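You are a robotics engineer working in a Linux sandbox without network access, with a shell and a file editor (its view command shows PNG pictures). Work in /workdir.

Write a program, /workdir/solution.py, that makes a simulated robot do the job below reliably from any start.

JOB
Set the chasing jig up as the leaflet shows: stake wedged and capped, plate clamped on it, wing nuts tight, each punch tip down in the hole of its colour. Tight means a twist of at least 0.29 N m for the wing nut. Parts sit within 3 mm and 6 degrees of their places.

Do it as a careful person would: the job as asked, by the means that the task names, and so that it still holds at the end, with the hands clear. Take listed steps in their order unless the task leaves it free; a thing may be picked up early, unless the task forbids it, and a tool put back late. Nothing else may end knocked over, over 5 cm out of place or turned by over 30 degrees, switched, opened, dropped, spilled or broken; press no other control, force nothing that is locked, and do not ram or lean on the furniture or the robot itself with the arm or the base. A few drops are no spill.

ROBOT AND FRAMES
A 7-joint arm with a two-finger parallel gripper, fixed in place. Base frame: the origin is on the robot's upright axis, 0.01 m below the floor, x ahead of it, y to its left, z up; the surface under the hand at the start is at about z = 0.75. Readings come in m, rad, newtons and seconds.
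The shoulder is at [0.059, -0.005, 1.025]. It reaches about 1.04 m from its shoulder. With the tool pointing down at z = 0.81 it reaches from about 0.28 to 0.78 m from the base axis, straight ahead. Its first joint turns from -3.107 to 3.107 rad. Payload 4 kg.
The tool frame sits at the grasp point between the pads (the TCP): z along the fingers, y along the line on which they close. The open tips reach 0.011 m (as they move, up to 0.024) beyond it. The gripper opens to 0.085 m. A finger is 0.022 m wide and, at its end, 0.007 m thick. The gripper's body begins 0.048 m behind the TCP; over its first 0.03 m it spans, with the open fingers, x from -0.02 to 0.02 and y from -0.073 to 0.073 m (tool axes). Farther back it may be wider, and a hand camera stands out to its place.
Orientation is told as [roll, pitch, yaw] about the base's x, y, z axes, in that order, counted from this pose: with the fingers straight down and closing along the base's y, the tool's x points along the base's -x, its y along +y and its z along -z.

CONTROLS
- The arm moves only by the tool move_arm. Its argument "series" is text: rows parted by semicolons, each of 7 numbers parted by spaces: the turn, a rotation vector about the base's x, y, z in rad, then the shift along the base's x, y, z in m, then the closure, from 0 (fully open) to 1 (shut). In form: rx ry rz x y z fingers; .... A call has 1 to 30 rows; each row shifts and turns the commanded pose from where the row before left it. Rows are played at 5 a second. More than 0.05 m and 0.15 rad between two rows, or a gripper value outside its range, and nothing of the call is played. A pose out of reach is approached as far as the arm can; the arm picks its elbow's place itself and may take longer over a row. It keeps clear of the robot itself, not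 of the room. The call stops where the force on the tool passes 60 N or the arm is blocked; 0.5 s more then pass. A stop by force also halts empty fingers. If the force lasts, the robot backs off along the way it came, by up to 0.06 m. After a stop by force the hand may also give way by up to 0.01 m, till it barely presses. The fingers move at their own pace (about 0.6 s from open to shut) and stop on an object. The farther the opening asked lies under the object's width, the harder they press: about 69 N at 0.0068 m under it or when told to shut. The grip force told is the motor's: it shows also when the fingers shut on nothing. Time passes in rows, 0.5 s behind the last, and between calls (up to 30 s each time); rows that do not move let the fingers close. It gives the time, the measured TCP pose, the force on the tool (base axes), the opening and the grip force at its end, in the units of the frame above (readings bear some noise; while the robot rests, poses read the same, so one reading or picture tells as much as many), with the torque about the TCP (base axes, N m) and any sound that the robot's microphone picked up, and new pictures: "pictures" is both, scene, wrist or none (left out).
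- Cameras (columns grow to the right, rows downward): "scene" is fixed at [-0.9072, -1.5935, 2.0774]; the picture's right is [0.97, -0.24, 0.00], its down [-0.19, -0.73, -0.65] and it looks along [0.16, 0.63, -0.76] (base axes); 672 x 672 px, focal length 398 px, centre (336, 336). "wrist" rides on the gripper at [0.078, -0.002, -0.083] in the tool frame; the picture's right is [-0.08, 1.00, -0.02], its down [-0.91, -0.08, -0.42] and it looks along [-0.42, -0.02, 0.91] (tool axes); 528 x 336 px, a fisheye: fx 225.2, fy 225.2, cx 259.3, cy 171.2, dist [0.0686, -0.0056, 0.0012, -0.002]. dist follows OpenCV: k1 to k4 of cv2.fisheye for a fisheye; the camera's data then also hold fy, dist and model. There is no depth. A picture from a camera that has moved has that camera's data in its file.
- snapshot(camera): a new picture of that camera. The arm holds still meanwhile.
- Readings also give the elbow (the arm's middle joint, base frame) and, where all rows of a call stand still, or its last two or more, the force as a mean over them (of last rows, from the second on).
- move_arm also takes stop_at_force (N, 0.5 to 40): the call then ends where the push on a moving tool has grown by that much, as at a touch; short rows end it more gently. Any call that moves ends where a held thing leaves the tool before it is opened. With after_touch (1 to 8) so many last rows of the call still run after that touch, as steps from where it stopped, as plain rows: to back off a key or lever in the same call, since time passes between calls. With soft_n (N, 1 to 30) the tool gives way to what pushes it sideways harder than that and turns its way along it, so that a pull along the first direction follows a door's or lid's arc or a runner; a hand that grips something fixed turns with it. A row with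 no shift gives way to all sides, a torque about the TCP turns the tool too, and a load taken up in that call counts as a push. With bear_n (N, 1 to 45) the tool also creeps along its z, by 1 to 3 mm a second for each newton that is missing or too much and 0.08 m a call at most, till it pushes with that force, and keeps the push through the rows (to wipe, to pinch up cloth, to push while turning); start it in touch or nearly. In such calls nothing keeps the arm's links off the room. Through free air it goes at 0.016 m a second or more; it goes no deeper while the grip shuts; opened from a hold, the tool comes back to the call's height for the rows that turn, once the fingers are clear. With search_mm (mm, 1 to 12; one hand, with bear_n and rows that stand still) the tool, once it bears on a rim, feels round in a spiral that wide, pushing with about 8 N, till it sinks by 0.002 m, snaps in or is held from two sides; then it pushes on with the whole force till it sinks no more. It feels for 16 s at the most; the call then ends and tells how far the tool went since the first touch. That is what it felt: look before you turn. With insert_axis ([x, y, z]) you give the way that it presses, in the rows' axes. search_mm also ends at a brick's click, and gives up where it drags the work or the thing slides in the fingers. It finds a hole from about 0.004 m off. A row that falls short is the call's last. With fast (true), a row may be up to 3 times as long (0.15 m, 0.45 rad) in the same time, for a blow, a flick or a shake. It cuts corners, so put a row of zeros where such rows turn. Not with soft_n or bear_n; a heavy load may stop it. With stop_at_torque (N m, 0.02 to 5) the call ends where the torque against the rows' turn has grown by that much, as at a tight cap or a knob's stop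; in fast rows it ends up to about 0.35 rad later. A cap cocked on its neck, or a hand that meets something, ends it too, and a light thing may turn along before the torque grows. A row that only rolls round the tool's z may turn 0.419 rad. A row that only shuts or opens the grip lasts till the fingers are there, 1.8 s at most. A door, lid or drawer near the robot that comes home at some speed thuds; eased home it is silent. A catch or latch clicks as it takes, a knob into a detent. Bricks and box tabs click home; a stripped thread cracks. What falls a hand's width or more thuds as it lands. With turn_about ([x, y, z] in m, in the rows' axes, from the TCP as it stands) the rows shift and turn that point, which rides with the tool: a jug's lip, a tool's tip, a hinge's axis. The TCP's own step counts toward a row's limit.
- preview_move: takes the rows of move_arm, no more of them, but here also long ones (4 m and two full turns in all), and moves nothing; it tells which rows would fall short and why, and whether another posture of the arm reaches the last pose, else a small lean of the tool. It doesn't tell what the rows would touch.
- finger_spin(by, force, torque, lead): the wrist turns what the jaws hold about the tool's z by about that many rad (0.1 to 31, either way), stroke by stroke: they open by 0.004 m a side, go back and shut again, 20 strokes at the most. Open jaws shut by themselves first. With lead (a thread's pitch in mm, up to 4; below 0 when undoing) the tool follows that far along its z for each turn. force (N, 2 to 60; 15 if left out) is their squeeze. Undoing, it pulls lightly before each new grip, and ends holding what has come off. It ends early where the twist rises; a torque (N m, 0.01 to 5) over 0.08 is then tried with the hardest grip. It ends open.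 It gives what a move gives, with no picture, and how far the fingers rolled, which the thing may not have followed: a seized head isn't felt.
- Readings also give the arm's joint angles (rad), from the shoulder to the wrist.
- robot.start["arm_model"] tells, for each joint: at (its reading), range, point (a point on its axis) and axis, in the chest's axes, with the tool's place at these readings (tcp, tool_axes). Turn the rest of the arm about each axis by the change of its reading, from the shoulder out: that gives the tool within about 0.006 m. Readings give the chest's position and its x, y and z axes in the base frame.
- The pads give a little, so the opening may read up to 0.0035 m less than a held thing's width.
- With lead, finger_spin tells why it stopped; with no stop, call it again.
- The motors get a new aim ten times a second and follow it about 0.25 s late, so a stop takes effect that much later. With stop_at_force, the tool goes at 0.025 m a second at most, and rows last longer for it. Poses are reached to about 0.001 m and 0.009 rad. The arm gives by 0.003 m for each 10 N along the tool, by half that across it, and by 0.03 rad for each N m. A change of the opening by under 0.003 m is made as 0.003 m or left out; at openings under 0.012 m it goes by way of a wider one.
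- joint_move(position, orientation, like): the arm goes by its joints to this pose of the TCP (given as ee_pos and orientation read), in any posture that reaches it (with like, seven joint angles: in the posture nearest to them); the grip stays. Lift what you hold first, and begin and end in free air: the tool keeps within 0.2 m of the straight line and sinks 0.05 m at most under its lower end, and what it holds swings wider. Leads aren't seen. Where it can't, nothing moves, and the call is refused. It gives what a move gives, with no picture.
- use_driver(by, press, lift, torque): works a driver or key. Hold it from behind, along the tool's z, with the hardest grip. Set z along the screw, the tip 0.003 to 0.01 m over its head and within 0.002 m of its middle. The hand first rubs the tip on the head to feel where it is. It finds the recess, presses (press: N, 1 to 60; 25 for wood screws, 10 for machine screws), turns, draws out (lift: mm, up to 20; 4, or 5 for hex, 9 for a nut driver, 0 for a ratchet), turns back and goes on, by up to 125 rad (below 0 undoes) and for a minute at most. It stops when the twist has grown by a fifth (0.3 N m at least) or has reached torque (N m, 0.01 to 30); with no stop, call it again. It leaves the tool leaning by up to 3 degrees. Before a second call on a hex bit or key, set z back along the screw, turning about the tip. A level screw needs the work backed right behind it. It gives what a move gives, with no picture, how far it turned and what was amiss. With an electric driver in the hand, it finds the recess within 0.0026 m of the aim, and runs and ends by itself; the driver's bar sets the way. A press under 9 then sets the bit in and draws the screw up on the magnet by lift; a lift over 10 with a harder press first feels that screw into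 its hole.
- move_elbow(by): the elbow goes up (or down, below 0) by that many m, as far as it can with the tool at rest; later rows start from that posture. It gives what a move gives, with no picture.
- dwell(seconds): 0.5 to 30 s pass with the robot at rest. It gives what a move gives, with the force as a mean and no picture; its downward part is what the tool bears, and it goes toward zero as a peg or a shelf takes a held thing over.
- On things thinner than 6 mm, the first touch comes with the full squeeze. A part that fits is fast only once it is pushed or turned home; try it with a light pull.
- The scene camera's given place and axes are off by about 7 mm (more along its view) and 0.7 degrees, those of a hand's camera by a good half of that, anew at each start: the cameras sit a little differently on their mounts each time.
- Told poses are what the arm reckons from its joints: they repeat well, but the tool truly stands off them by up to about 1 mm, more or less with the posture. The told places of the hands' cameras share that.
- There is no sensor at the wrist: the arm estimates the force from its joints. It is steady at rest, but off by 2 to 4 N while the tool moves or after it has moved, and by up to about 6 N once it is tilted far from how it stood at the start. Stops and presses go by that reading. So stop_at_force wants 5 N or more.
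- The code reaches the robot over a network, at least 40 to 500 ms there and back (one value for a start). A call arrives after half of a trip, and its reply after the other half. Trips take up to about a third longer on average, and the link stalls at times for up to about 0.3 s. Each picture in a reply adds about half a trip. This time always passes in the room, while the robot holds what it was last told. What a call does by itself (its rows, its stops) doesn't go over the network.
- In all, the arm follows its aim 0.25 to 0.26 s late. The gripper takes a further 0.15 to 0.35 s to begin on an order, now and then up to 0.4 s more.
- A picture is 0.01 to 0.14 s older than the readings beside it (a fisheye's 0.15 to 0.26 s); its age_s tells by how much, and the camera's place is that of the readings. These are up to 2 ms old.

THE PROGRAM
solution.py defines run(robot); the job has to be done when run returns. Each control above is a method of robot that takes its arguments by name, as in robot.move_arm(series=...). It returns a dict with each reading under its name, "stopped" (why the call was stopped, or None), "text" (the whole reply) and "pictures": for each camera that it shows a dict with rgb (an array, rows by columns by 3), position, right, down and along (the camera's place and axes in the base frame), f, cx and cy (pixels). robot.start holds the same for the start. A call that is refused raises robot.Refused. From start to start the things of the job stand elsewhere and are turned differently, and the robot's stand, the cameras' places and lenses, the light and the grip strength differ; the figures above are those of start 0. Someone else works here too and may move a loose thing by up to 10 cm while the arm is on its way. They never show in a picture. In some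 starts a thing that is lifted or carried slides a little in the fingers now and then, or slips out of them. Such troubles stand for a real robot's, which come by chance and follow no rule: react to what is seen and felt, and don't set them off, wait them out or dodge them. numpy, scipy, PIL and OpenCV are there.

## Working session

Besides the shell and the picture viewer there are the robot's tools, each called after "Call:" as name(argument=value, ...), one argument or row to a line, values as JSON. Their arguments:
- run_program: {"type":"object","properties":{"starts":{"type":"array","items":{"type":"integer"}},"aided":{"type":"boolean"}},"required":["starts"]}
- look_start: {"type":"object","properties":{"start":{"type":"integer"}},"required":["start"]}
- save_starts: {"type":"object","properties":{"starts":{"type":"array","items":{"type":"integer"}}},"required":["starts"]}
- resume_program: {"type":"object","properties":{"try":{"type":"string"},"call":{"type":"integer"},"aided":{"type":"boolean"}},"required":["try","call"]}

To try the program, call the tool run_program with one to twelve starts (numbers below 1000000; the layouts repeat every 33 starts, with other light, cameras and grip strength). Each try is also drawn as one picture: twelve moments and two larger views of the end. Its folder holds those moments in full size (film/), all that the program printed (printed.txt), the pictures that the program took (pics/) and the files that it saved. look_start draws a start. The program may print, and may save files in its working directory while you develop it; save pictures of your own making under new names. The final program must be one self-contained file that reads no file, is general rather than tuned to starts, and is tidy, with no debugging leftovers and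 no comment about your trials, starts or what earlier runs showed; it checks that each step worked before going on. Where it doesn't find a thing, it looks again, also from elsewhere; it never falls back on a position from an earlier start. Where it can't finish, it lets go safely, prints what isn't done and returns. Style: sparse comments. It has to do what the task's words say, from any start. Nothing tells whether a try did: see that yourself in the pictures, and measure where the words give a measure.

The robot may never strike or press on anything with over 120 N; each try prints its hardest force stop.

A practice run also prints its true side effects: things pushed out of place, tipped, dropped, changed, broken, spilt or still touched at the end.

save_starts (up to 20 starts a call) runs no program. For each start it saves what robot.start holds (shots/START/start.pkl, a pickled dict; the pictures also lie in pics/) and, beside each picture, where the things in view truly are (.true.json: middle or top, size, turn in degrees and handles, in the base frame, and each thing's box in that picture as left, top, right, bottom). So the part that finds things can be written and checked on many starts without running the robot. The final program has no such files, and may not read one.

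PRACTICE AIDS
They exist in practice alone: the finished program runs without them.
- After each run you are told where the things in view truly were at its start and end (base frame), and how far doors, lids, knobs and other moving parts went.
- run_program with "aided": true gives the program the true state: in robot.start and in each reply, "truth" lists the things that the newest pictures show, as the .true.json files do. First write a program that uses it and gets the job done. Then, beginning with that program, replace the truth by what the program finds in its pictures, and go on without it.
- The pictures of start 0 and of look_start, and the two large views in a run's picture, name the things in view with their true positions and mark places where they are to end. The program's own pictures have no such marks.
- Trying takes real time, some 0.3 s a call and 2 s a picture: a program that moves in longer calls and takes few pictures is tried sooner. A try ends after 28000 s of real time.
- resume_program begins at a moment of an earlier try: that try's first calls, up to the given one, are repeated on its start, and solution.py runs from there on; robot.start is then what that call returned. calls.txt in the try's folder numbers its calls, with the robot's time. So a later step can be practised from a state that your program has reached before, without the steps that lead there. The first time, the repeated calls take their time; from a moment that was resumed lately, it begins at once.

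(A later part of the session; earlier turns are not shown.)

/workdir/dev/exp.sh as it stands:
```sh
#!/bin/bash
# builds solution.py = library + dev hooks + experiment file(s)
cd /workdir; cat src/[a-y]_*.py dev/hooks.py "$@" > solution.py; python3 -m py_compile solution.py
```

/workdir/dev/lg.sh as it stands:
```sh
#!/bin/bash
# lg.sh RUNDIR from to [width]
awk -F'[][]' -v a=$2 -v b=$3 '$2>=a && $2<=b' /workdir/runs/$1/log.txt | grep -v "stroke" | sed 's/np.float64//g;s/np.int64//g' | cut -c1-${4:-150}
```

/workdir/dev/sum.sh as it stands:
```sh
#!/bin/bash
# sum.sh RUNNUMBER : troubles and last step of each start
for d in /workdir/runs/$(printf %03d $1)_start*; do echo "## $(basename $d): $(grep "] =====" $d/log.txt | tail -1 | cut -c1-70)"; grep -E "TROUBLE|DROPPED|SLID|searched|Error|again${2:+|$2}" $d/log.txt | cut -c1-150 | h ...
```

```bash
cd /workdir && dev/lg.sh 049_start124 0 300 130; grep -n joint_move runs/049_start124/trace.txt | sed -E 's/.*-> //' | grep -o "ee_pos=[^]]*\]\|finger_gap=[0-9.]*" | paste - - | awk '{print $1,$2,$3,$4}' | sed -n '7,16p;24,36p'
```

```text
[0] ===== 2 set the stake t 112.5 cpu 0
[2] TROUBLE the stake is not where it was
[4] sighted stake 0.16 0.87 rest 74/0 0 | err [-1.   0.2  0.4] yaw -0.5 tilt 73 
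[6] sighted stake 0.04 0.92 rest 74/0 0 | err [-0.5  0.2  0.5] yaw 0.4 tilt 73 
[8] sighted stake 0.04 0.92 rest 74/0 0 | err [-0.8  0.2  0.5] yaw 0.2 tilt 73 
[14]   slant rest 73/0 | err [-0.6  0.1  0.2] yaw 0.1 tilt 73 
[14] plan stake inf
[14]   detour crosswise 4.26
[17] hover stake 0.88 [-0.1  0.4  0. ] | err [-0.6  0.4  0.3] yaw -0.5 tilt 73 
[19] gripped stake 1.4 72.4 lean 23
[20] ref [ 0.6 -0.3 -0.2] | err [-0.5  0.2  0.3] yaw -0.7 tilt 73 
[28] reseat stake 1.69 1.69 [ 0.1 -0.3 -0.1] [ 0.2  0.1 -0.2] | err [-0.   0.8  0.6] yaw -0.7 tilt 73  gap 1.4
[29] set down -1.0
[34] sighted stake 0.04 1.1 rest 75/0 0 | err [-0.2  0.   0.3] yaw -0.1 tilt 73 
[42]   slant rest 73/0 | err [-0.2 -0.4  0.2] yaw 0.1 tilt 73 
[42] plan stake inf
[42]   detour righted 2.18
[47] hover stake 1.13 [-0.   0.6  0. ] | err [-0.3  0.2  0.2] yaw 0.1 tilt 73 
[50] gripped stake -0.0 72.1 lean 20
[51] ref [ 0.1 -1.   0. ] | err [ 0.2 -0.   0.2] yaw 0.5 tilt 73 
[59] reseat stake 1.67 1.65 [ 0.2 -0.   0. ] [-0.   0.1 -0. ] | err [-0.6  0.6  0.1] yaw 0.0 tilt 1  gap 0.0
[60] set down 0.7
[66] sighted stake 0.04 1.3 rest 0/0 0 | err [-0.9  1.8 -1.1] yaw 29.7 tilt 0 
[74]   slant rest 0/0 | err [-0.1  1.6 -0.9] yaw 0.1 tilt 0 
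[74] plan stake 0.0
[79] hover stake 1.24 [-0.2 -0.2 -0. ] | err [-0.4  1.4 -0.9] yaw -1.2 tilt 0 
[81] gripped stake -0.0 72.0 lean 0
[82] ref [ 0.2 -0.3  0. ] | err [-0.2  1.2 -0.6] yaw 0.1 tilt 0 
[89] reseat stake 1.6 1.6 [-0.  -0.1  0.1] [-0.  -0.1  0. ] | err [-0.2  0.6  0.2] yaw 0.7 tilt 0  gap 0.0
[89] jig shift [-0.1 -0.   0. ] 0.92
[92] pressed 0.3 [-0.  -0.4  0.3] [ 0.2  0.7 -5.1]
[95] confirm stake 0.61 [-0.4 -0.  -0. ] | err [-0.3  1.2 -0.7] yaw 0.8 tilt 0 
[95] ===== 3 feed the wedge t 298.9 cpu 17
[98] sighted wedge 0.04 1.18 rest 0/0 0 | err [-1.2 -0.3 -0. ] yaw 0.2 tilt 0 
[100]   slant rest 0/0 | err [-1.1  0.1  0.1] yaw 0.1 tilt 0 
[100] plan wedge 0.6
[104] hover wedge 1.23 [0. 0. 0.] | err [-1.1  0.1  0.1] yaw 0.2 tilt 0 
[106] gripped wedge -0.2 71.4 lean 0
[107] ref [-0.3  0.3  0. ] | err [-0.7  0.2  0.3] yaw -0.2 tilt 0 
[115] reseat wedge 1.77 1.81 [-1.2 -1.  -1.3] [ 0.  -0.3 -0. ] | err [-0.3  0.2 -0.2] yaw 0.0 tilt 0  gap 0.0
[115] jig shift [ 0.  -0.2 -0. ] 0.79
[118] pressed -3.0 [2.3 2.  0. ] [-0.6 -0.7 -0.5]
[120] ===== 4 drive the wedge t 353.0 cpu 18
[126] pushed wedge -0.7 [-1.2  0.2  1.4] lean 0
[130] confirm wedge 0.65 [-0.7 -1.2  0. ] | err [-1.4 -0.3  0.2] yaw -0.2 tilt 1 
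[130] ===== 5 cap the stake t 367.2 cpu 18
[134] sighted cap 0.04 1.25 rest 0/0 0 | err [-1.5  1.1 -0.6] yaw 23.0 tilt 0 
[134] plan cap 0.2
[137] hover cap 1.15 [ 0.1 -0.1 -0. ] | err [-1.3  1.  -0.6] yaw 24.3 tilt 0 
[140] gripped cap 0.2 34.2 lean 0
[141] ref [-0.4  0.2 -0. ] | err [-1.3  0.7 -0.4] yaw 23.0 tilt 0 
[149] reseat cap 1.85 1.85 [0.1 0.1 0.1] [-0.  -0.2 -0. ] | err [-1.  -0.3 -0.7] yaw 22.6 tilt 0  gap 0.2
[149] jig shift [-0.1 -0.1  0. ] 0.88
[152] pressed -0.7 [-0.   0.8 -0.7] [-0.6 -1.7  4. ]
[155] confirm cap 0.86 [-0.2  1.3 -0. ] | err [-0.3 -0.8  0.4] yaw 22.8 tilt 0 
[155] ===== 6 lay the plate t 405.6 cpu 19
[159] sighted plate 0.04 1.18 rest 0/0 0 | err [-0.9  0.3  0.5] yaw -30.0 tilt 0 
[159] plan plate 3.92
[162] hover plate 1.0 [0.7 0.2 0. ] | err [-0.2  0.5  0.5] yaw -28.6 tilt 0 
[165] gripped plate 0.7 69.6 lean 49
[173] plate | err [-0.4 -2.3  1.6] yaw -29.1 tilt 2  0.0022 [-0.5755  0.743  -0.3418]
[174] plate down 1.2 [0.1 4.  5.8]
[177] ===== 7 centre the plate t 442.5 cpu 20
[181] plate at 0.93 [-0.5  1.8  0. ] | err [-0.8  1.1  0.2] yaw -29.2 tilt 0 
[186] pushed plate 0.4 [-2.   0.9 -0.2] lean 0
[192] plate at 0.92 [-0.6  1.7  0. ] | err [-0.9  1.   0.2] yaw -29.1 tilt 0 
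[197] pushed plate -0.8 [-0.6  1.2 -0.3] lean 0
[203] plate at 0.91 [-0.4  0.5  0. ] | err [-0.7  0.7  0.2] yaw -30.1 tilt 0 
[204] ===== end t 488.7
[206] END stake | err [-0.3  0.2 -0.7] yaw 0.8 tilt 0 
[206] END wedge | err [-1.4 -0.3  0.2] yaw -0.2 tilt 1 
[206] END cap 
[206] END plate | err [-0.7  0.7  0.2] yaw -30.1 tilt 0 
ee_pos=[0.6112, 0.3705, 0.8763] finger_gap=0.0853
ee_pos=[0.6335, 0.2907, 0.9483] finger_gap=0.0259
ee_pos=[0.6432, 0.2014, 0.9481] finger_gap=0.0259
ee_pos=[0.6407, 0.1145, 0.9483] finger_gap=0.0259
ee_pos=[0.6268, 0.0315, 0.9485] finger_gap=0.0259
ee_pos=[0.6725, 0.0508, 0.8625] finger_gap=0.0364
ee_pos=[0.6362, 0.0656, 0.8596] finger_gap=0.0364
ee_pos=[0.6203, -0.0251, 0.8721] finger_gap=0.0364
ee_pos=[0.6768, 0.0045, 0.8704] finger_gap=0.0364
ee_pos=[0.6554, -0.0325, 0.8523] finger_gap=0.0364
ee_pos=[0.6227, -0.0113, 0.8761] finger_gap=0.0637
ee_pos=[0.6397, 0.0194, 0.8962] finger_gap=0.0637
ee_pos=[0.5876, 0.1085, 0.9263] finger_gap=0.0518
ee_pos=[0.5239, 0.1824, 0.9299] finger_gap=0.0518
ee_pos=[0.4523, 0.2398, 0.9353] finger_gap=0.0518
ee_pos=[0.3757, 0.2805, 0.9396] finger_gap=0.0518
ee_pos=[0.3361, 0.5659, 0.893] finger_gap=0.0634
ee_pos=[0.3605, 0.5749, 0.8514] finger_gap=0.0634
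ee_pos=[0.3976, 0.5652, 0.8355] finger_gap=0.0634
ee_pos=[0.3829, 0.459, 0.9096] finger_gap=0.0122
ee_pos=[0.353, 0.3593, 0.909] finger_gap=0.0122
ee_pos=[0.3098, 0.2688, 0.9093] finger_gap=0.0122
ee_pos=[0.2559, 0.1876, 0.9096] finger_gap=0.0122
```

```bash
cd /workdir && dev/exp.sh && cat dev/ends.py && du -sh runs && df -h /workdir | tail -1
```

```text
import sys,glob,re,numpy as np
for d in sorted(glob.glob('/workdir/runs/%03d_start*'%int(sys.argv[1]))):
    L=[l for l in open(d+'/log.txt') if ' END ' in l and 'err' in l]
    E=[(l.split('END ')[1].split(' |')[0],np.array(re.search(r'err \[([^]]*)\]',l).group(1).split(),float)) for l in L]
    if not E: continue
    m=np.median([e for _,e in E],0)
    print(d[-12:],len(E),'common',m,[(n,(e-m).round(1).tolist()) for n,e in E if np.linalg.norm(e-m)>1.6])
3.7G	runs
/dev/vda        252G  5.4G   76G   7% /
```

Call:
run_program(
  starts=[132,133,134,135,136,137,138,139,140,141,142,143],
  aided=true,
)

```text
start 132: the program ran to its end; ended at 1420 s after 757 calls; force stops 0; side effects: none; picture: runs/050_start132/film.png
truly, at the start (base frame, m): round steel stake middle [0.741, 0.08, 0.787], turned -8.0 degrees; pale wedge middle [0.467, 0.467, 0.76], turned -87.0 degrees; leather cap middle [0.704, 0.431, 0.759], turned -22.0 degrees; fish scale plate middle [0.453, 0.256, 0.759], turned 124.0 degrees; clamp dog middle [0.585, -0.265, 0.755], turned 131.0 degrees; clamp dog middle [0.755, -0.417, 0.755], turned -31.0 degrees; clamp dog middle [0.449, -0.184, 0.755], turned 23.0 degrees; red banded punch middle [0.671, -0.203, 0.803], turned 127.0 degrees; yellow banded punch middle [0.674, -0.287, 0.803], turned -173.0 degrees; green banded punch middle [0.672, -0.245, 0.803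], turned 160.0 degrees; blue banded punch middle [0.675, -0.33, 0.803], turned 32.0 degrees; wing nut middle [0.433, -0.084, 0.758], turned -123.0 degrees; wing nut middle [0.566, -0.439, 0.758], turned 156.0 degrees; wing nut middle [0.531, -0.355, 0.758], turned 16.0 degrees
truly, at the end (base frame, m): pale wedge middle [0.554, 0.03, 0.804], turned -88.0 degrees; fish scale plate middle [0.571, 0.032, 0.87], turned -84.0 degrees; clamp dog middle [0.522, 0.11, 0.885], turned 123.0 degrees; clamp dog middle [0.529, -0.05, 0.885], turned -118.0 degrees; clamp dog middle [0.664, 0.035, 0.885], turned 3.0 degrees; red banded punch middle [0.528, -0.128, 0.82], turned 111.0 degrees; yellow banded punch middle [0.573, -0.126, 0.82], turned -99.0 degrees; green banded punch middle [0.616, -0.123, 0.82], turned -51.0 degrees; blue banded punch middle [0.66, -0.122, 0.82], turned 81.0 degrees; wing nut middle [0.666, 0.035, 0.9], turned 140.0 degrees; wing nut middle [0.528, -0.052, 0.9], turned 124.0 degrees; wing nut middle [0.521, 0.111, 0.9], turned 146.0 degrees; stake keeper middle [0.624, 0.296, 0.769], turned -63.0 degrees; punch stand middle [0.673, -0.266, 0.775], turned -88.0 degrees
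The chasing jig is set up.

start 133: the program ran to its end; ended at 1382 s after 765 calls; force stops 0; side effects: none; picture: runs/050_start133/film.png
truly, at the start (base frame, m): round steel stake middle [0.479, 0.55, 0.78], turned -40.0 degrees; pale wedge middle [0.284, 0.725, 0.753], turned 74.0 degrees; leather cap middle [0.075, 0.672, 0.751], turned 110.0 degrees; fish scale plate middle [0.181, 0.516, 0.752], turned 113.0 degrees; clamp dog middle [0.521, -0.011, 0.748], turned -169.0 degrees; clamp dog middle [0.628, -0.033, 0.748], turned 28.0 degrees; clamp dog middle [0.6, 0.12, 0.748], turned -87.0 degrees; red banded punch middle [0.72, 0.108, 0.796], turned -13.0 degrees; yellow banded punch middle [0.675, 0.178, 0.796], turned -138.0 degrees; green banded punch middle [0.697, 0.143, 0.796], turned -20.0 degrees; blue banded punch middle [0.652, 0.214, 0.796], turned 7.0 degrees; wing nut middle [0.702, 0.26, 0.75], turned -48.0 degrees; wing nut middle [0.862, 0.11, 0.75], turned -87.0 degrees; wing nut middle [0.553, 0.065, 0.75], turned 147.0 degrees
truly, at the end (base frame, m): fish scale plate middle [0.403, 0.344, 0.863], turned 78.0 degrees; clamp dog middle [0.316, 0.375, 0.877], turned 160.0 degrees; clamp dog middle [0.42, 0.253, 0.877], turned -80.0 degrees; clamp dog middle [0.473, 0.404, 0.877], turned 40.0 degrees; red banded punch middle [0.467, 0.193, 0.813], turned -22.0 degrees; yellow banded punch middle [0.5, 0.222, 0.813], turned -41.0 degrees; green banded punch middle [0.534, 0.25, 0.813], turned 132.0 degrees; blue banded punch middle [0.567, 0.278, 0.813], turned 159.0 degrees; wing nut middle [0.474, 0.405, 0.892], turned -83.0 degrees; wing nut middle [0.42, 0.251, 0.892], turned 76.0 degrees; wing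 nut middle [0.314, 0.375, 0.892], turned 95.0 degrees; stake keeper middle [0.375, 0.581, 0.762], turned -79.0 degrees; punch stand middle [0.686, 0.161, 0.768], turned -57.0 degrees
The chasing jig is set up.

start 134: the program ran to its end; ended at 1334 s after 674 calls; force stops 0; side effects: none; picture: runs/050_start134/film.png
truly, at the start (base frame, m): round steel stake middle [0.74, 0.512, 0.771], turned -143.0 degrees; pale wedge middle [0.407, 0.619, 0.743], turned -53.0 degrees; leather cap middle [0.621, 0.495, 0.742], turned -31.0 degrees; fish scale plate middle [0.386, 0.42, 0.742], turned -163.0 degrees; clamp dog middle [0.328, 0.125, 0.738], turned -61.0 degrees; clamp dog middle [0.412, -0.055, 0.738], turned -162.0 degrees; red banded punch middle [0.556, -0.128, 0.786], turned 15.0 degrees; yellow banded punch middle [0.602, -0.199, 0.786], turned -47.0 degrees; green banded punch middle [0.579, -0.163, 0.786], turned -105.0 degrees; blue banded punch middle [0.533, -0.092, 0.786], turned -106.0 degrees; wing nut middle [0.576, -0.303, 0.741], turned -147.0 degrees; wing nut middle [0.501, -0.223, 0.741], turned 107.0 degrees; wing nut middle [0.756, -0.128, 0.741], turned -105.0 degrees; stake keeper middle [0.621, 0.362, 0.753], turned -38.0 degrees
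truly, at the end (base frame, m): pale wedge middle [0.477, 0.159, 0.787], turned -82.0 degrees; fish scale plate middle [0.495, 0.162, 0.854], turned -5.0 degrees; clamp dog middle [0.437, 0.236, 0.868], turned 127.0 degrees; clamp dog middle [0.587, 0.174, 0.868], turned 8.0 degrees; clamp dog middle [0.459, 0.075, 0.868], turned -113.0 degrees; red banded punch middle [0.466, -0.002, 0.804], turned -24.0 degrees; yellow banded punch middle [0.511, 0.005, 0.804], turned 18.0 degrees; green banded punch middle [0.554, 0.011, 0.804], turned 31.0 degrees; blue banded punch middle [0.597, 0.016, 0.804], turned 19.0 degrees; wing nut middle [0.459, 0.074, 0.883], turned -52.0 degrees; wing nut middle [0.437, 0.236, 0.883], turned -32.0 degrees; wing nut middle [0.588, 0.174, 0.883], turned 130.0 degrees; stake keeper middle [0.621, 0.362, 0.753], turned -38.0 degrees; punch stand middle [0.567, -0.145, 0.758], turned -57.0 degrees; leaflet middle [0.829, 0.216, 0.858], turned -82.0 degrees
The chasing jig is set up.

start 135: the program ran to its end; ended at 381 s after 133 calls; force stops 0; side effects: none; picture: runs/050_start135/film.png
truly, at the start (base frame, m): round steel stake middle [0.29, 0.79, 0.773], turned -105.0 degrees; pale wedge middle [-0.003, 0.619, 0.744], turned -30.0 degrees; leather cap middle [-0.045, 0.682, 0.743], turned -77.0 degrees; fish scale plate middle [0.093, 0.487, 0.743], turned 122.0 degrees; clamp dog middle [0.556, 0.093, 0.739], turned -113.0 degrees; clamp dog middle [0.632, 0.329, 0.739], turned -33.0 degrees; clamp dog middle [0.54, -0.017, 0.739], turned 21.0 degrees; red banded punch middle [0.623, 0.184, 0.79], turned -175.0 degrees; yellow banded punch middle [0.558, 0.248, 0.79], turned 27.0 degrees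; green banded punch middle [0.525, 0.279, 0.79], turned -68.0 degrees; blue banded punch middle [0.59, 0.216, 0.79], turned 40.0 degrees; wing nut middle [0.333, 0.107, 0.742], turned 140.0 degrees; wing nut middle [0.694, 0.229, 0.742], turned -6.0 degrees; wing nut middle [0.645, -0.005, 0.742], turned -118.0 degrees
truly, at the end (base frame, m): round steel stake middle [0.357, 0.876, 0.756], turned -179.0 degrees; pale wedge middle [-0.003, 0.619, 0.744], turned -30.0 degrees; leather cap middle [-0.045, 0.682, 0.743], turned -77.0 degrees; fish scale plate middle [0.093, 0.487, 0.743], turned 122.0 degrees; clamp dog middle [0.556, 0.093, 0.739], turned -113.0 degrees; clamp dog middle [0.632, 0.329, 0.739], turned -33.0 degrees; clamp dog middle [0.54, -0.017, 0.739], turned 21.0 degrees; red banded punch middle [0.623, 0.184, 0.79], turned -175.0 degrees; yellow banded punch middle [0.558, 0.248, 0.79], turned 27.0 degrees; green banded punch middle [0.525, 0.279, 0.79], turned -68.0 degrees; blue banded punch middle [0.59, 0.216, 0.79], turned 40.0 degrees; wing nut middle [0.333, 0.107, 0.742], turned 140.0 degrees; wing nut middle [0.694, 0.229, 0.742], turned -6.0 degrees; wing nut middle [0.645, -0.005, 0.742], turned -118.0 degrees; stake keeper middle [0.268, 0.603, 0.754], turned -47.0 degrees; leaflet middle [0.551, 0.621, 0.859], turned -37.0 degrees
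Stopped because the stake can't be taken where it lies. Not done: set the stake, feed the wedge, drive the wedge, cap the stake, lay the plate, centre the plate, set dog 1, set dog 2, set dog 3, start wing nut 1, tighten wing nut 1, start wing nut 2, tighten wing nut 2, start wing nut 3, tighten wing nut 3, rack punch 1, rack punch 2, rack punch 3, rack punch 4.

start 136: the program ran to its end; ended at 1457 s after 799 calls; force stops 0; side effects: none; picture: runs/050_start136/film.png
truly, at the start (base frame, m): round steel stake middle [0.642, 0.143, 0.778], turned 40.0 degrees; pale wedge middle [0.564, 0.533, 0.751], turned 111.0 degrees; leather cap middle [0.713, 0.476, 0.75], turned 64.0 degrees; fish scale plate middle [0.392, 0.344, 0.75], turned -87.0 degrees; clamp dog middle [0.391, -0.248, 0.746], turned -92.0 degrees; clamp dog middle [0.444, -0.419, 0.746], turned 107.0 degrees; clamp dog middle [0.429, -0.324, 0.746], turned -168.0 degrees; red banded punch middle [0.486, -0.24, 0.794], turned 153.0 degrees; yellow banded punch middle [0.485, -0.197, 0.794], turned -121.0 degrees; green banded punch middle [0.484, -0.111, 0.794], turned -101.0 degrees; blue banded punch middle [0.485, -0.154, 0.794], turned -74.0 degrees; wing nut middle [0.351, -0.173, 0.749], turned -106.0 degrees; wing nut middle [0.579, -0.271, 0.749], turned -178.0 degrees
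truly, at the end (base frame, m): fish scale plate middle [0.461, 0.121, 0.863], turned 81.0 degrees; clamp dog middle [0.556, 0.127, 0.877], turned 3.0 degrees; clamp dog middle [0.419, 0.039, 0.877], turned -118.0 degrees; clamp dog middle [0.41, 0.201, 0.877], turned 123.0 degrees; red banded punch middle [0.418, -0.039, 0.812], turned 137.0 degrees; yellow banded punch middle [0.464, -0.037, 0.812], turned -29.0 degrees; green banded punch middle [0.508, -0.034, 0.812], turned -11.0 degrees; blue banded punch middle [0.553, -0.032, 0.812], turned 63.0 degrees; wing nut middle [0.556, 0.127, 0.892], turned -154.0 degrees; wing nut middle [0.418, 0.037, 0.892], turned 8.0 degrees; wing nut middle [0.41, 0.202, 0.892], turned 34.0 degrees; stake keeper middle [0.596, 0.322, 0.76], turned -123.0 degrees; punch stand middle [0.485, -0.176, 0.766], turned -89.0 degrees
The chasing jig is set up.

start 137: the program ran to its end; ended at 1534 s after 773 calls; force stops 0; side effects: none; picture: runs/050_start137/film.png
truly, at the start (base frame, m): round steel stake middle [0.671, 0.032, 0.787], turned -174.0 degrees; pale wedge middle [0.545, 0.389, 0.758], turned 12.0 degrees; leather cap middle [0.474, 0.321, 0.757], turned 59.0 degrees; fish scale plate middle [0.685, 0.311, 0.757], turned 123.0 degrees; clamp dog middle [0.352, -0.507, 0.752], turned -13.0 degrees; clamp dog middle [0.239, -0.485, 0.752], turned -17.0 degrees; clamp dog middle [0.554, -0.373, 0.752], turned 75.0 degrees; red banded punch middle [0.423, -0.325, 0.803], turned 160.0 degrees; yellow banded punch middle [0.416, -0.37, 0.803], turned -105.0 degrees; green banded punch middle [0.409, -0.414, 0.803], turned 89.0 degrees; blue banded punch middle [0.431, -0.281, 0.803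], turned 100.0 degrees; wing nut middle [0.179, -0.401, 0.756], turned 170.0 degrees; wing nut middle [0.35, -0.246, 0.756], turned -91.0 degrees; wing nut middle [0.312, -0.317, 0.756], turned 52.0 degrees; punch stand middle [0.42, -0.348, 0.774], turned -99.0 degrees
truly, at the end (base frame, m): pale wedge middle [0.429, -0.036, 0.804], turned -104.0 degrees; fish scale plate middle [0.447, -0.041, 0.875], turned -113.0 degrees; clamp dog middle [0.42, 0.054, 0.89], turned 106.0 degrees; clamp dog middle [0.378, -0.112, 0.89], turned -134.0 degrees; clamp dog middle [0.542, -0.066, 0.89], turned -14.0 degrees; red banded punch middle [0.355, -0.189, 0.822], turned 138.0 degrees; yellow banded punch middle [0.4, -0.201, 0.822], turned -160.0 degrees; green banded punch middle [0.446, -0.213, 0.822], turned 112.0 degrees; blue banded punch middle [0.491, -0.224, 0.822], turned -128.0 degrees; wing nut middle [0.377, -0.113, 0.906], turned -47.0 degrees; wing nut middle [0.544, -0.066, 0.906], turned -28.0 degrees; wing nut middle [0.42, 0.055, 0.906], turned -14.0 degrees; stake keeper middle [0.569, 0.13, 0.768], turned -78.0 degrees; punch stand middle [0.42, -0.348, 0.774], turned -99.0 degrees; leaflet middle [0.795, -0.135, 0.89], turned -105.0 degrees
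The chasing jig is set up.

start 138: the program ran to its end; ended at 1527 s after 717 calls; force stops 0; side effects: none; picture: runs/050_start138/film.png
truly, at the start (base frame, m): round steel stake middle [0.58, 0.653, 0.774], turned -74.0 degrees; pale wedge middle [0.252, 0.717, 0.747], turned 116.0 degrees; leather cap middle [0.655, 0.295, 0.746], turned 89.0 degrees; fish scale plate middle [0.337, 0.498, 0.746], turned 169.0 degrees; clamp dog middle [0.524, 0.048, 0.742], turned 55.0 degrees; clamp dog middle [0.426, 0.006, 0.742], turned -93.0 degrees; clamp dog middle [0.631, -0.127, 0.742], turned 88.0 degrees; red banded punch middle [0.685, 0.01, 0.79], turned -101.0 degrees; yellow banded punch middle [0.69, 0.052, 0.79], turned -55.0 degrees; green banded punch middle [0.695, 0.094, 0.79], turned 66.0 degrees; blue banded punch middle [0.7, 0.135, 0.79], turned 91.0 degrees; wing nut middle [0.302, 0.187, 0.745], turned -73.0 degrees; wing nut middle [0.584, 0.082, 0.745], turned 5.0 degrees; wing nut middle [0.511, -0.173, 0.745], turned 62.0 degrees; punch stand middle [0.693, 0.073, 0.762], turned -97.0 degrees
truly, at the end (base frame, m): pale wedge middle [0.448, 0.26, 0.79], turned -79.0 degrees; fish scale plate middle [0.465, 0.263, 0.857], turned -45.0 degrees; clamp dog middle [0.556, 0.281, 0.871], turned 11.0 degrees; clamp dog middle [0.404, 0.333, 0.871], turned 131.0 degrees; clamp dog middle [0.436, 0.175, 0.871], turned -109.0 degrees; red banded punch middle [0.448, 0.101, 0.807], turned -97.0 degrees; yellow banded punch middle [0.491, 0.11, 0.807], turned -81.0 degrees; green banded punch middle [0.534, 0.118, 0.807], turned 178.0 degrees; blue banded punch middle [0.577, 0.127, 0.807], turned -127.0 degrees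; wing nut middle [0.404, 0.333, 0.885], turned 9.0 degrees; wing nut middle [0.557, 0.282, 0.885], turned -8.0 degrees; wing nut middle [0.436, 0.175, 0.885], turned 157.0 degrees; punch stand middle [0.693, 0.073, 0.762], turned -97.0 degrees
The chasing jig is set up.

start 139: the program ran to its end; ended at 1422 s after 746 calls; force stops 0; side effects: none; picture: runs/050_start139/film.png
truly, at the start (base frame, m): round steel stake middle [0.347, 0.692, 0.774], turned -51.0 degrees; pale wedge middle [0.054, 0.598, 0.745], turned 134.0 degrees; leather cap middle [0.147, 0.696, 0.744], turned -23.0 degrees; fish scale plate middle [0.196, 0.46, 0.744], turned -21.0 degrees; clamp dog middle [0.225, 0.251, 0.739], turned 96.0 degrees; clamp dog middle [0.5, 0.057, 0.739], turned 14.0 degrees; clamp dog middle [0.546, -0.191, 0.739], turned -116.0 degrees; red banded punch middle [0.663, 0.033, 0.792], turned -158.0 degrees; yellow banded punch middle [0.691, -0.004, 0.792], turned 76.0 degrees; green banded punch middle [0.608, 0.106, 0.792], turned 170.0 degrees; blue banded punch middle [0.635, 0.07, 0.792], turned 178.0 degrees; wing nut middle [0.388, -0.001, 0.742], turned 148.0 degrees; wing nut middle [0.338, 0.093, 0.742], turned 141.0 degrees; wing nut middle [0.681, -0.076, 0.742], turned 32.0 degrees; punch stand middle [0.649, 0.051, 0.761], turned -53.0 degrees; leaflet middle [0.628, 0.46, 0.868], turned -45.0 degrees
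truly, at the end (base frame, m): pale wedge middle [0.35, 0.287, 0.793], turned -54.0 degrees; fish scale plate middle [0.367, 0.3, 0.865], turned 149.0 degrees; clamp dog middle [0.447, 0.357, 0.881], turned 35.0 degrees; clamp dog middle [0.273, 0.341, 0.881], turned 155.0 degrees; clamp dog middle [0.376, 0.197, 0.881], turned -85.0 degrees; red banded punch middle [0.421, 0.127, 0.811], turned -175.0 degrees; yellow banded punch middle [0.46, 0.155, 0.811], turned 104.0 degrees; green banded punch middle [0.499, 0.183, 0.811], turned 137.0 degrees; blue banded punch middle [0.538, 0.211, 0.811], turned -48.0 degrees; wing nut middle [0.273, 0.341, 0.897], turned -136.0 degrees; wing nut middle [0.45, 0.358, 0.897], turned -150.0 degrees; wing nut middle [0.376, 0.196, 0.897], turned -158.0 degrees; leaflet middle [0.628, 0.46, 0.868], turned -45.0 degrees; stake keeper middle [0.313, 0.582, 0.755], turned -52.0 degrees
The chasing jig is set up.

start 140: the program ran to its end; ended at 1608 s after 743 calls; force stops 0; side effects: none; picture: runs/050_start140/film.png
truly, at the start (base frame, m): round steel stake middle [0.283, 0.226, 0.772], turned -94.0 degrees; pale wedge middle [0.509, 0.592, 0.744], turned -3.0 degrees; leather cap middle [0.583, 0.648, 0.743], turned 75.0 degrees; fish scale plate middle [0.344, 0.503, 0.743], turned 35.0 degrees; clamp dog middle [0.556, -0.327, 0.738], turned -169.0 degrees; clamp dog middle [0.666, -0.019, 0.738], turned -145.0 degrees; clamp dog middle [0.331, -0.012, 0.738], turned 78.0 degrees; red banded punch middle [0.476, -0.172, 0.789], turned 156.0 degrees; yellow banded punch middle [0.479, -0.127, 0.789], turned -130.0 degrees; green banded punch middle [0.483, -0.083, 0.789], turned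 173.0 degrees; blue banded punch middle [0.472, -0.216, 0.789], turned -48.0 degrees; wing nut middle [0.575, -0.133, 0.741], turned 96.0 degrees; wing nut middle [0.454, -0.3, 0.741], turned 170.0 degrees; wing nut middle [0.589, -0.189, 0.741], turned -21.0 degrees; leaflet middle [0.763, 0.276, 0.869], turned -89.0 degrees; stake keeper middle [0.578, 0.436, 0.754], turned -72.0 degrees
truly, at the end (base frame, m): pale wedge middle [0.421, 0.186, 0.79], turned -86.0 degrees; fish scale plate middle [0.439, 0.186, 0.86], turned 9.0 degrees; clamp dog middle [0.396, 0.099, 0.875], turned -116.0 degrees; clamp dog middle [0.537, 0.193, 0.875], turned 3.0 degrees; clamp dog middle [0.386, 0.269, 0.875], turned 123.0 degrees; red banded punch middle [0.397, 0.019, 0.807], turned 152.0 degrees; yellow banded punch middle [0.443, 0.021, 0.807], turned -47.0 degrees; green banded punch middle [0.49, 0.024, 0.807], turned -57.0 degrees; blue banded punch middle [0.537, 0.028, 0.807], turned 98.0 degrees; wing nut middle [0.538, 0.193, 0.891], turned -105.0 degrees; wing nut middle [0.395, 0.098, 0.891], turned 72.0 degrees; wing nut middle [0.385, 0.269, 0.891], turned -104.0 degrees; punch stand middle [0.478, -0.149, 0.76], turned -95.0 degrees; stake keeper middle [0.578, 0.436, 0.754], turned -72.0 degrees
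The chasing jig is set up.

start 141: the program ran to its end; ended at 1428 s after 736 calls; force stops 0; side effects: none; picture: runs/050_start141/film.png
truly, at the start (base frame, m): round steel stake middle [0.62, 0.314, 0.772], turned 112.0 degrees; pale wedge middle [0.511, 0.427, 0.743], turned -56.0 degrees; leather cap middle [0.296, 0.514, 0.741], turned 21.0 degrees; fish scale plate middle [0.349, 0.26, 0.741], turned -21.0 degrees; clamp dog middle [0.429, -0.216, 0.737], turned -124.0 degrees; clamp dog middle [0.365, -0.352, 0.737], turned 18.0 degrees; clamp dog middle [0.369, -0.47, 0.737], turned 122.0 degrees; red banded punch middle [0.596, -0.361, 0.789], turned -151.0 degrees; yellow banded punch middle [0.565, -0.275, 0.789], turned -173.0 degrees; green banded punch middle [0.581, -0.318, 0.789], turned 56.0 degrees; blue banded punch middle [0.55, -0.231, 0.789], turned -48.0 degrees; wing nut middle [0.457, -0.342, 0.74], turned 29.0 degrees; wing nut middle [0.309, -0.325, 0.74], turned 7.0 degrees; punch stand middle [0.573, -0.296, 0.759], turned -70.0 degrees
truly, at the end (base frame, m): fish scale plate middle [0.433, 0.022, 0.863], turned 133.0 degrees; clamp dog middle [0.534, 0.028, 0.878], turned 3.0 degrees; clamp dog middle [0.378, 0.106, 0.878], turned 123.0 degrees; clamp dog middle [0.389, -0.069, 0.878], turned -116.0 degrees; red banded punch middle [0.389, -0.152, 0.808], turned -180.0 degrees; yellow banded punch middle [0.438, -0.148, 0.808], turned -114.0 degrees; green banded punch middle [0.486, -0.146, 0.808], turned 76.0 degrees; blue banded punch middle [0.533, -0.143, 0.808], turned -35.0 degrees; wing nut middle [0.376, 0.107, 0.894], turned 3.0 degrees; wing nut middle [0.388, -0.07, 0.894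], turned 153.0 degrees; wing nut middle [0.535, 0.029, 0.894], turned 172.0 degrees; stake keeper middle [0.564, 0.234, 0.753], turned -43.0 degrees; leaflet middle [0.791, 0.046, 0.87], turned -80.0 degrees; punch stand middle [0.573, -0.296, 0.759], turned -70.0 degrees
The chasing jig is set up.

start 142: the program ran to its end; ended at 1479 s after 763 calls; force stops 0; side effects: none; picture: runs/050_start142/film.png
truly, at the start (base frame, m): round steel stake middle [0.271, 0.698, 0.787], turned -107.0 degrees; pale wedge middle [-0.105, 0.763, 0.76], turned -56.0 degrees; leather cap middle [0.052, 0.798, 0.759], turned 67.0 degrees; fish scale plate middle [0.012, 0.581, 0.759], turned 127.0 degrees; clamp dog middle [0.547, 0.433, 0.755], turned 65.0 degrees; clamp dog middle [0.418, 0.211, 0.755], turned -133.0 degrees; clamp dog middle [0.5, 0.095, 0.755], turned 57.0 degrees; red banded punch middle [0.468, 0.371, 0.803], turned -23.0 degrees; yellow banded punch middle [0.504, 0.348, 0.803], turned -2.0 degrees; green banded punch middle [0.54, 0.326, 0.803], turned -133.0 degrees; blue banded punch middle [0.577, 0.303, 0.803], turned 179.0 degrees; wing nut middle [0.402, 0.321, 0.758], turned 73.0 degrees; wing nut middle [0.322, 0.297, 0.758], turned 38.0 degrees; wing nut middle [0.237, 0.297, 0.758], turned 27.0 degrees
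truly, at the end (base frame, m): fish scale plate middle [0.242, 0.493, 0.872], turned -145.0 degrees; clamp dog middle [0.311, 0.558, 0.886], turned 43.0 degrees; clamp dog middle [0.152, 0.52, 0.886], turned 163.0 degrees; clamp dog middle [0.265, 0.401, 0.886], turned -76.0 degrees; red banded punch middle [0.315, 0.342, 0.821], turned -52.0 degrees; yellow banded punch middle [0.348, 0.373, 0.821], turned 73.0 degrees; green banded punch middle [0.381, 0.404, 0.821], turned -76.0 degrees; blue banded punch middle [0.413, 0.435, 0.821], turned -47.0 degrees; wing nut middle [0.312, 0.559, 0.901], turned 10.0 degrees; wing nut middle [0.265, 0.4, 0.901], turned 8.0 degrees; wing nut middle [0.151, 0.52, 0.901], turned 24.0 degrees; stake keeper middle [0.137, 0.681, 0.789], turned 3.0 degrees; punch stand middle [0.522, 0.337, 0.775], turned -32.0 degrees
The chasing jig is set up.

start 143: the program ran to its end; ended at 2006 s after 893 calls; force stops 0; side effects: none; picture: runs/050_start143/film.png
truly, at the start (base frame, m): round steel stake middle [0.424, 0.573, 0.784], turned 105.0 degrees; pale wedge middle [0.28, 0.529, 0.756], turned -61.0 degrees; leather cap middle [0.174, 0.572, 0.754], turned 23.0 degrees; fish scale plate middle [0.281, 0.399, 0.755], turned -49.0 degrees; clamp dog middle [0.469, -0.127, 0.75], turned 68.0 degrees; clamp dog middle [0.374, -0.088, 0.75], turned 9.0 degrees; clamp dog middle [0.328, -0.271, 0.75], turned -63.0 degrees; red banded punch middle [0.598, -0.149, 0.801], turned -173.0 degrees; yellow banded punch middle [0.608, -0.193, 0.801], turned -83.0 degrees; green banded punch middle [0.619, -0.236, 0.801], turned -144.0 degrees; blue banded punch middle [0.587, -0.105, 0.801], turned -74.0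 degrees; wing nut middle [0.271, -0.044, 0.753], turned 97.0 degrees; wing nut middle [0.531, -0.039, 0.753], turned 156.0 degrees; wing nut middle [0.442, -0.273, 0.753], turned -112.0 degrees; punch stand middle [0.603, -0.171, 0.772], turned -76.0 degrees
truly, at the end (base frame, m): pale wedge middle [0.382, 0.158, 0.802], turned -77.0 degrees; fish scale plate middle [0.401, 0.163, 0.874], turned 114.0 degrees; clamp dog middle [0.334, 0.236, 0.889], turned 133.0 degrees; clamp dog middle [0.498, 0.184, 0.889], turned 13.0 degrees; clamp dog middle [0.372, 0.068, 0.889], turned -107.0 degrees; red banded punch middle [0.385, -0.012, 0.82], turned 171.0 degrees; yellow banded punch middle [0.433, -0.002, 0.82], turned -116.0 degrees; green banded punch middle [0.477, 0.009, 0.82], turned -115.0 degrees; blue banded punch middle [0.523, 0.018, 0.82], turned 62.0 degrees; wing nut middle [0.333, 0.236, 0.905], turned -77.0 degrees; wing nut middle [0.499, 0.185, 0.905], turned 73.0 degrees; wing nut middle [0.371, 0.067, 0.905], turned -110.0 degrees; stake keeper middle [0.484, 0.409, 0.766], turned -28.0 degrees
The chasing jig is set up.
```

```bash
cd /workdir && dev/sum.sh 50 "REFUSED|no way|dragged" 12 | cut -c1-125; python3 dev/ends.py 50
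```

```text
## 050_start132: [754] ===== end t 1413.5
[465] TROUBLE the wing nut is not tight
## 050_start133: [762] ===== end t 1376.9
[193] no way True stopped in row 4: the held thing left the tool; the commanded pose is now the measured one
[193] TROUBLE the way was not free
[194] DROPPED dog at [0.599  0.1189 0.1796] from [0.5992 0.1178]
[194] TROUBLE the dog is not where it was
## 050_start134: [671] ===== end t 1328.7
[206] searched 0.8 [ 1.1 -0.8  0.8] [-0.7 -1.4  6.7]
[393] searched -2.4 [-0.1  0.1 -2.4] [ 0.4 -0.4 -0.2]
## 050_start135: [129] ===== end t 372.6
[35] TROUBLE the stake is not where it was
[48] TROUBLE the stake can't be taken where it lies
[58] TROUBLE the stake can't be taken where it lies
[68] TROUBLE the stake can't be taken where it lies
[78] TROUBLE the stake can't be taken where it lies
[88] TROUBLE the stake can't be taken where it lies
[98] TROUBLE the stake can't be taken where it lies
[108] TROUBLE the stake can't be taken where it lies
[118] TROUBLE the stake can't be taken where it lies
[128] TROUBLE the stake can't be taken where it lies
## 050_start136: [796] ===== end t 1452.1
[287] no way True the held thing left the tool; the commanded pose is now the measured one
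[287] TROUBLE the way was not free
[288] DROPPED wing nut at [ 0.4844 -0.375   0.0462] from [ 0.475  -0.3908]
[288] TROUBLE the wing nut is not where it was
[312]    SLID | err [-0.4  0.4 -3.8] yaw 1.0 tilt 21 
[472] searched -2.4 [ 1.3 -1.3 -2.4] [-1.   0.7 -2.2]
## 050_start137: [770] ===== end t 1528.8
[121]    SLID | err [-0.   0.1 -1.9] yaw 30.8 tilt 1 
[176] no way True stopped in row 5: the held thing left the tool; the commanded pose is now the measured one
[176] TROUBLE the way was not free
[177] DROPPED dog at [ 0.5541 -0.3717  0.1672] from [ 0.5542 -0.3706]
[177] TROUBLE the dog is not where it was
[224]    SLID | err [-0.5 -0.7  0.7] yaw -0.2 tilt 1 
[272] TROUBLE the wing nut was not gripped
## 050_start138: [714] ===== end t 1522.1
[59]    SLID | err [-0.9  0.7  0.9] yaw -0.6 tilt 2 
[200] no way True stopped in row 1: the held thing left the tool; the commanded pose is now the measured one
[200] TROUBLE the way was not free
[201] DROPPED dog at [0.4253 0.0068 0.03  ] from [0.4253 0.0063]
[201] TROUBLE the dog is not where it was
[506] no way True the held thing left the tool; the commanded pose is now the measured one
[506] TROUBLE the way was not free
[507] DROPPED wing nut at [ 0.5066 -0.1713  0.0442] from [ 0.5014 -0.1672]
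[507] TROUBLE the wing nut is not where it was
## 050_start139: [743] ===== end t 1416.4
[266] searched 0.5 [ 0.7 -0.3  0.5] [-2.8 -1.3  3.2]
## 050_start140: [740] ===== end t 1602.5
[542] TROUBLE the wing nut is not where it was
## 050_start141: [733] ===== end t 1423.4
[393] no way True the held thing left the tool; the commanded pose is now the measured one
[393] TROUBLE the way was not free
[394] DROPPED wing nut at [ 0.3867 -0.4736  0.0493] from [ 0.3076 -0.3139]
[394] TROUBLE the wing nut is not where it was
## 050_start142: [760] ===== end t 1474.1
[61]    SLID | err [-1.1  1.6 -1.6] yaw 6.4 tilt 1 
[67] searched 48.8 [-2.2  0.6 48.8] [ 0.2 -0.4 -3.1]
[69]    SLID | err [ 0.3  0.2 -1.1] yaw 5.8 tilt 8 
[75] searched 0.3 [-0.5  0.7  0.3] [ 0.3 -1.2  1.1]
[539] TROUBLE no wing nut was found
[555] TROUBLE no wing nut was found
## 050_start143: [890] ===== end t 2000.2
[285] TROUBLE the wing nut slipped
[286] DROPPED wing nut at [ 0.4555 -0.149   0.028 ] from [ 0.5271 -0.0501]
[286] TROUBLE the wing nut is not where it was
[742] TROUBLE no punch was found
[759] TROUBLE no punch was found
[776] TROUBLE no punch was found
[793] TROUBLE no punch was found
050_start132 14 common [-0.05  0.3  -0.6 ] []
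050_start133 12 common [-0.6  -0.45 -0.55] []
050_start134 14 common [-0.4   1.1   0.15] [('dog', [0.9, -1.6, 0.4])]
050_start136 14 common [-0.7  0.8 -0.8] []
050_start137 14 common [-0.35  0.5  -0.45] []
050_start138 14 common [-1.6   0.75 -0.4 ] []
050_start139 14 common [-0.9   0.75 -0.7 ] [('plate', [-1.1, -0.6, 1.2]), ('dog', [1.0, -1.2, 0.6])]
050_start140 14 common [ 0.15 -0.05 -0.35] []
050_start141 13 common [ 0.1 -0.2 -0.8] []
050_start142 14 common [-0.25 -0.3  -0.3 ] []
050_start143 14 common [ 0.3  -1.05  0.15] [('punch', [-1.7, 0.4, -0.1])]
```

```bash
cd /workdir && grep -h "END dog" runs/050_start13[378]/log.txt; dev/lg.sh 050_start133 183 215 140; dev/lg.sh 050_start137 168 195 140;  dev/lg.sh 050_start135 33 48 140; dev/lg.sh 050_start132 440 490 200
```

```text
[765] END dog | err [-0.1 -0.4 -0.1] yaw 0.5 tilt 0 
[765] END dog | err [-0.8 -0.6 -0.1] yaw 0.5 tilt 0 
[765] END dog | err [-0.7 -0.6 -0.1] yaw 0.5 tilt 0 
[773] END dog | err [-0.3  1.   0.1] yaw -0.2 tilt 0 
[773] END dog | err [-0.3 -0.5  0.1] yaw -0.2 tilt 0 
[773] END dog | err [0.1 0.6 0.1] yaw -0.2 tilt 0 
[717] END dog | err [-1.5  1.1 -0.4] yaw 0.4 tilt 0 
[717] END dog | err [-0.8 -0.1 -0.4] yaw 0.4 tilt 0 
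[717] END dog | err [-1.1  1.5 -0.4] yaw 0.4 tilt 0 
[183] plate at 0.88 [-0.1  0.4  0. ] | err [-0.6 -0.1 -0.3] yaw -37.5 tilt 0 
[183] ===== 8 set dog 1 t 367.3 cpu 65
[185] sighted dog 0.04 1.12 rest 0/0 0 | err [-0.9 -0.9 -0.4] yaw -0.4 tilt 0 
[185] plan dog 0.42
[188] hover dog 1.12 [ 0.   0.2 -0. ] | err [-0.8 -0.7 -0.4] yaw -0.2 tilt 0 
[190] gripped dog 0.4 66.7 lean 0
[191] ref [ 0.   0.3 -0. ] | err [-0.1 -0.8 -0.2] yaw -1.0 tilt 0 
[193] no way True stopped in row 4: the held thing left the tool; the commanded pose is now the measured one
[193] TROUBLE the way was not free
[194] DROPPED dog at [0.599  0.1189 0.1796] from [0.5992 0.1178]
[194] TROUBLE the dog is not where it was
[197] sighted dog 0.16 1.06 rest 0/0 0 | err [-0.1 -1.  -0.4] yaw -0.1 tilt 0 
[199] sighted dog 0.04 1.07 rest 0/0 0 | err [-0.6 -0.8 -0.4] yaw -1.0 tilt 0 
[201] sighted dog 0.04 1.06 rest 0/0 0 | err [-0.2 -0.6 -0.4] yaw -0.7 tilt 0 
[201] plan dog 1.92
[204] hover dog 1.12 [-0.7  0.   0. ] | err [-0.9 -0.6 -0.4] yaw -0.4 tilt 0 
[206] gripped dog 0.4 66.6 lean 0
[207] ref [ 0.   0.1 -0. ] | err [-0.7 -0.5 -0.1] yaw 0.1 tilt 0 
[215] reseat dog 1.53 1.56 [-0.1 -0.1  0.5] [0.  0.8 0. ] | err [0.  0.5 0.1] yaw -0.6 tilt 0  gap 0.4
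[215] jig shift [ 0.  -0.1  0. ] 0.81
[168] sighted dog 0.04 1.14 rest 0/0 0 | err [-0.4  0.8  0.9] yaw 0.9 tilt 0 
[168] plan dog 0.2
[171] hover dog 1.2 [0.4 0.2 0. ] | err [-0.   1.   0.9] yaw 0.9 tilt 0 
[173] gripped dog 0.2 93.5 lean 0
[174] ref [ 0.2 -0.4  0. ] | err [0.5 1.1 0.1] yaw 0.1 tilt 0 
[176] no way True stopped in row 5: the held thing left the tool; the commanded pose is now the measured one
[176] TROUBLE the way was not free
[177] DROPPED dog at [ 0.5541 -0.3717  0.1672] from [ 0.5542 -0.3706]
[177] TROUBLE the dog is not where it was
[180] sighted dog 0.16 1.17 rest 0/0 0 | err [-0.5  0.7  0.9] yaw -0.6 tilt 0 
[182] sighted dog 0.04 1.12 rest 0/0 0 | err [-0.4  0.5  0.9] yaw 0.1 tilt 0 
[184] sighted dog 0.04 1.12 rest 0/0 0 | err [-0.3  0.3  0.9] yaw 0.2 tilt 0 
[184] plan dog 0.77
[188] hover dog 1.18 [ 0.3 -0.4  0. ] | err [ 0.  -0.2  0.9] yaw -1.1 tilt 0 
[190] gripped dog 0.2 94.0 lean 0
[191] ref [0.6 0.3 0. ] | err [-0.3 -0.4  0.3] yaw -0.7 tilt 0 
[35] TROUBLE the stake is not where it was
[37] sighted stake 0.16 0.85 rest 79/45 0 | err [1.  1.2 0.7] yaw -9.6 tilt 79 
[40] sighted stake 0.04 1.01 rest 79/45 0 | err [0.2 0.7 0.6] yaw -10.8 tilt 79 
[42] sighted stake 0.04 1.0 rest 79/45 0 | err [0.2 0.5 0.6] yaw -10.8 tilt 79 
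[48]   slant rest 79/45 | err [0.4 0.6 0.7] yaw -10.7 tilt 79 
[48] plan stake inf
[48] TROUBLE the stake can't be taken where it lies
[462] twists [ 0.    0.   -0.02  0.17  0.15  0.17  0.17  0.14  0.11  0.09  0.11  0.05 -0.08  0.06  0.05  0.09  0.05 -0.   -0.05 -0.05  0.08  0.02 -0.03 -0.08 -0.03  0.06]
[463] borne 0.0
[465] on stud 0.56 [-0.1 -0.2  5.5] | err [ 0.2  0.  -1.4] yaw 0.4 tilt 0 
[465] TROUBLE the wing nut is not tight
[467] on stud 0.56 [-0.  -0.2  5.5] | err [ 0.2  0.  -1.4] yaw 0.3 tilt 0 
```

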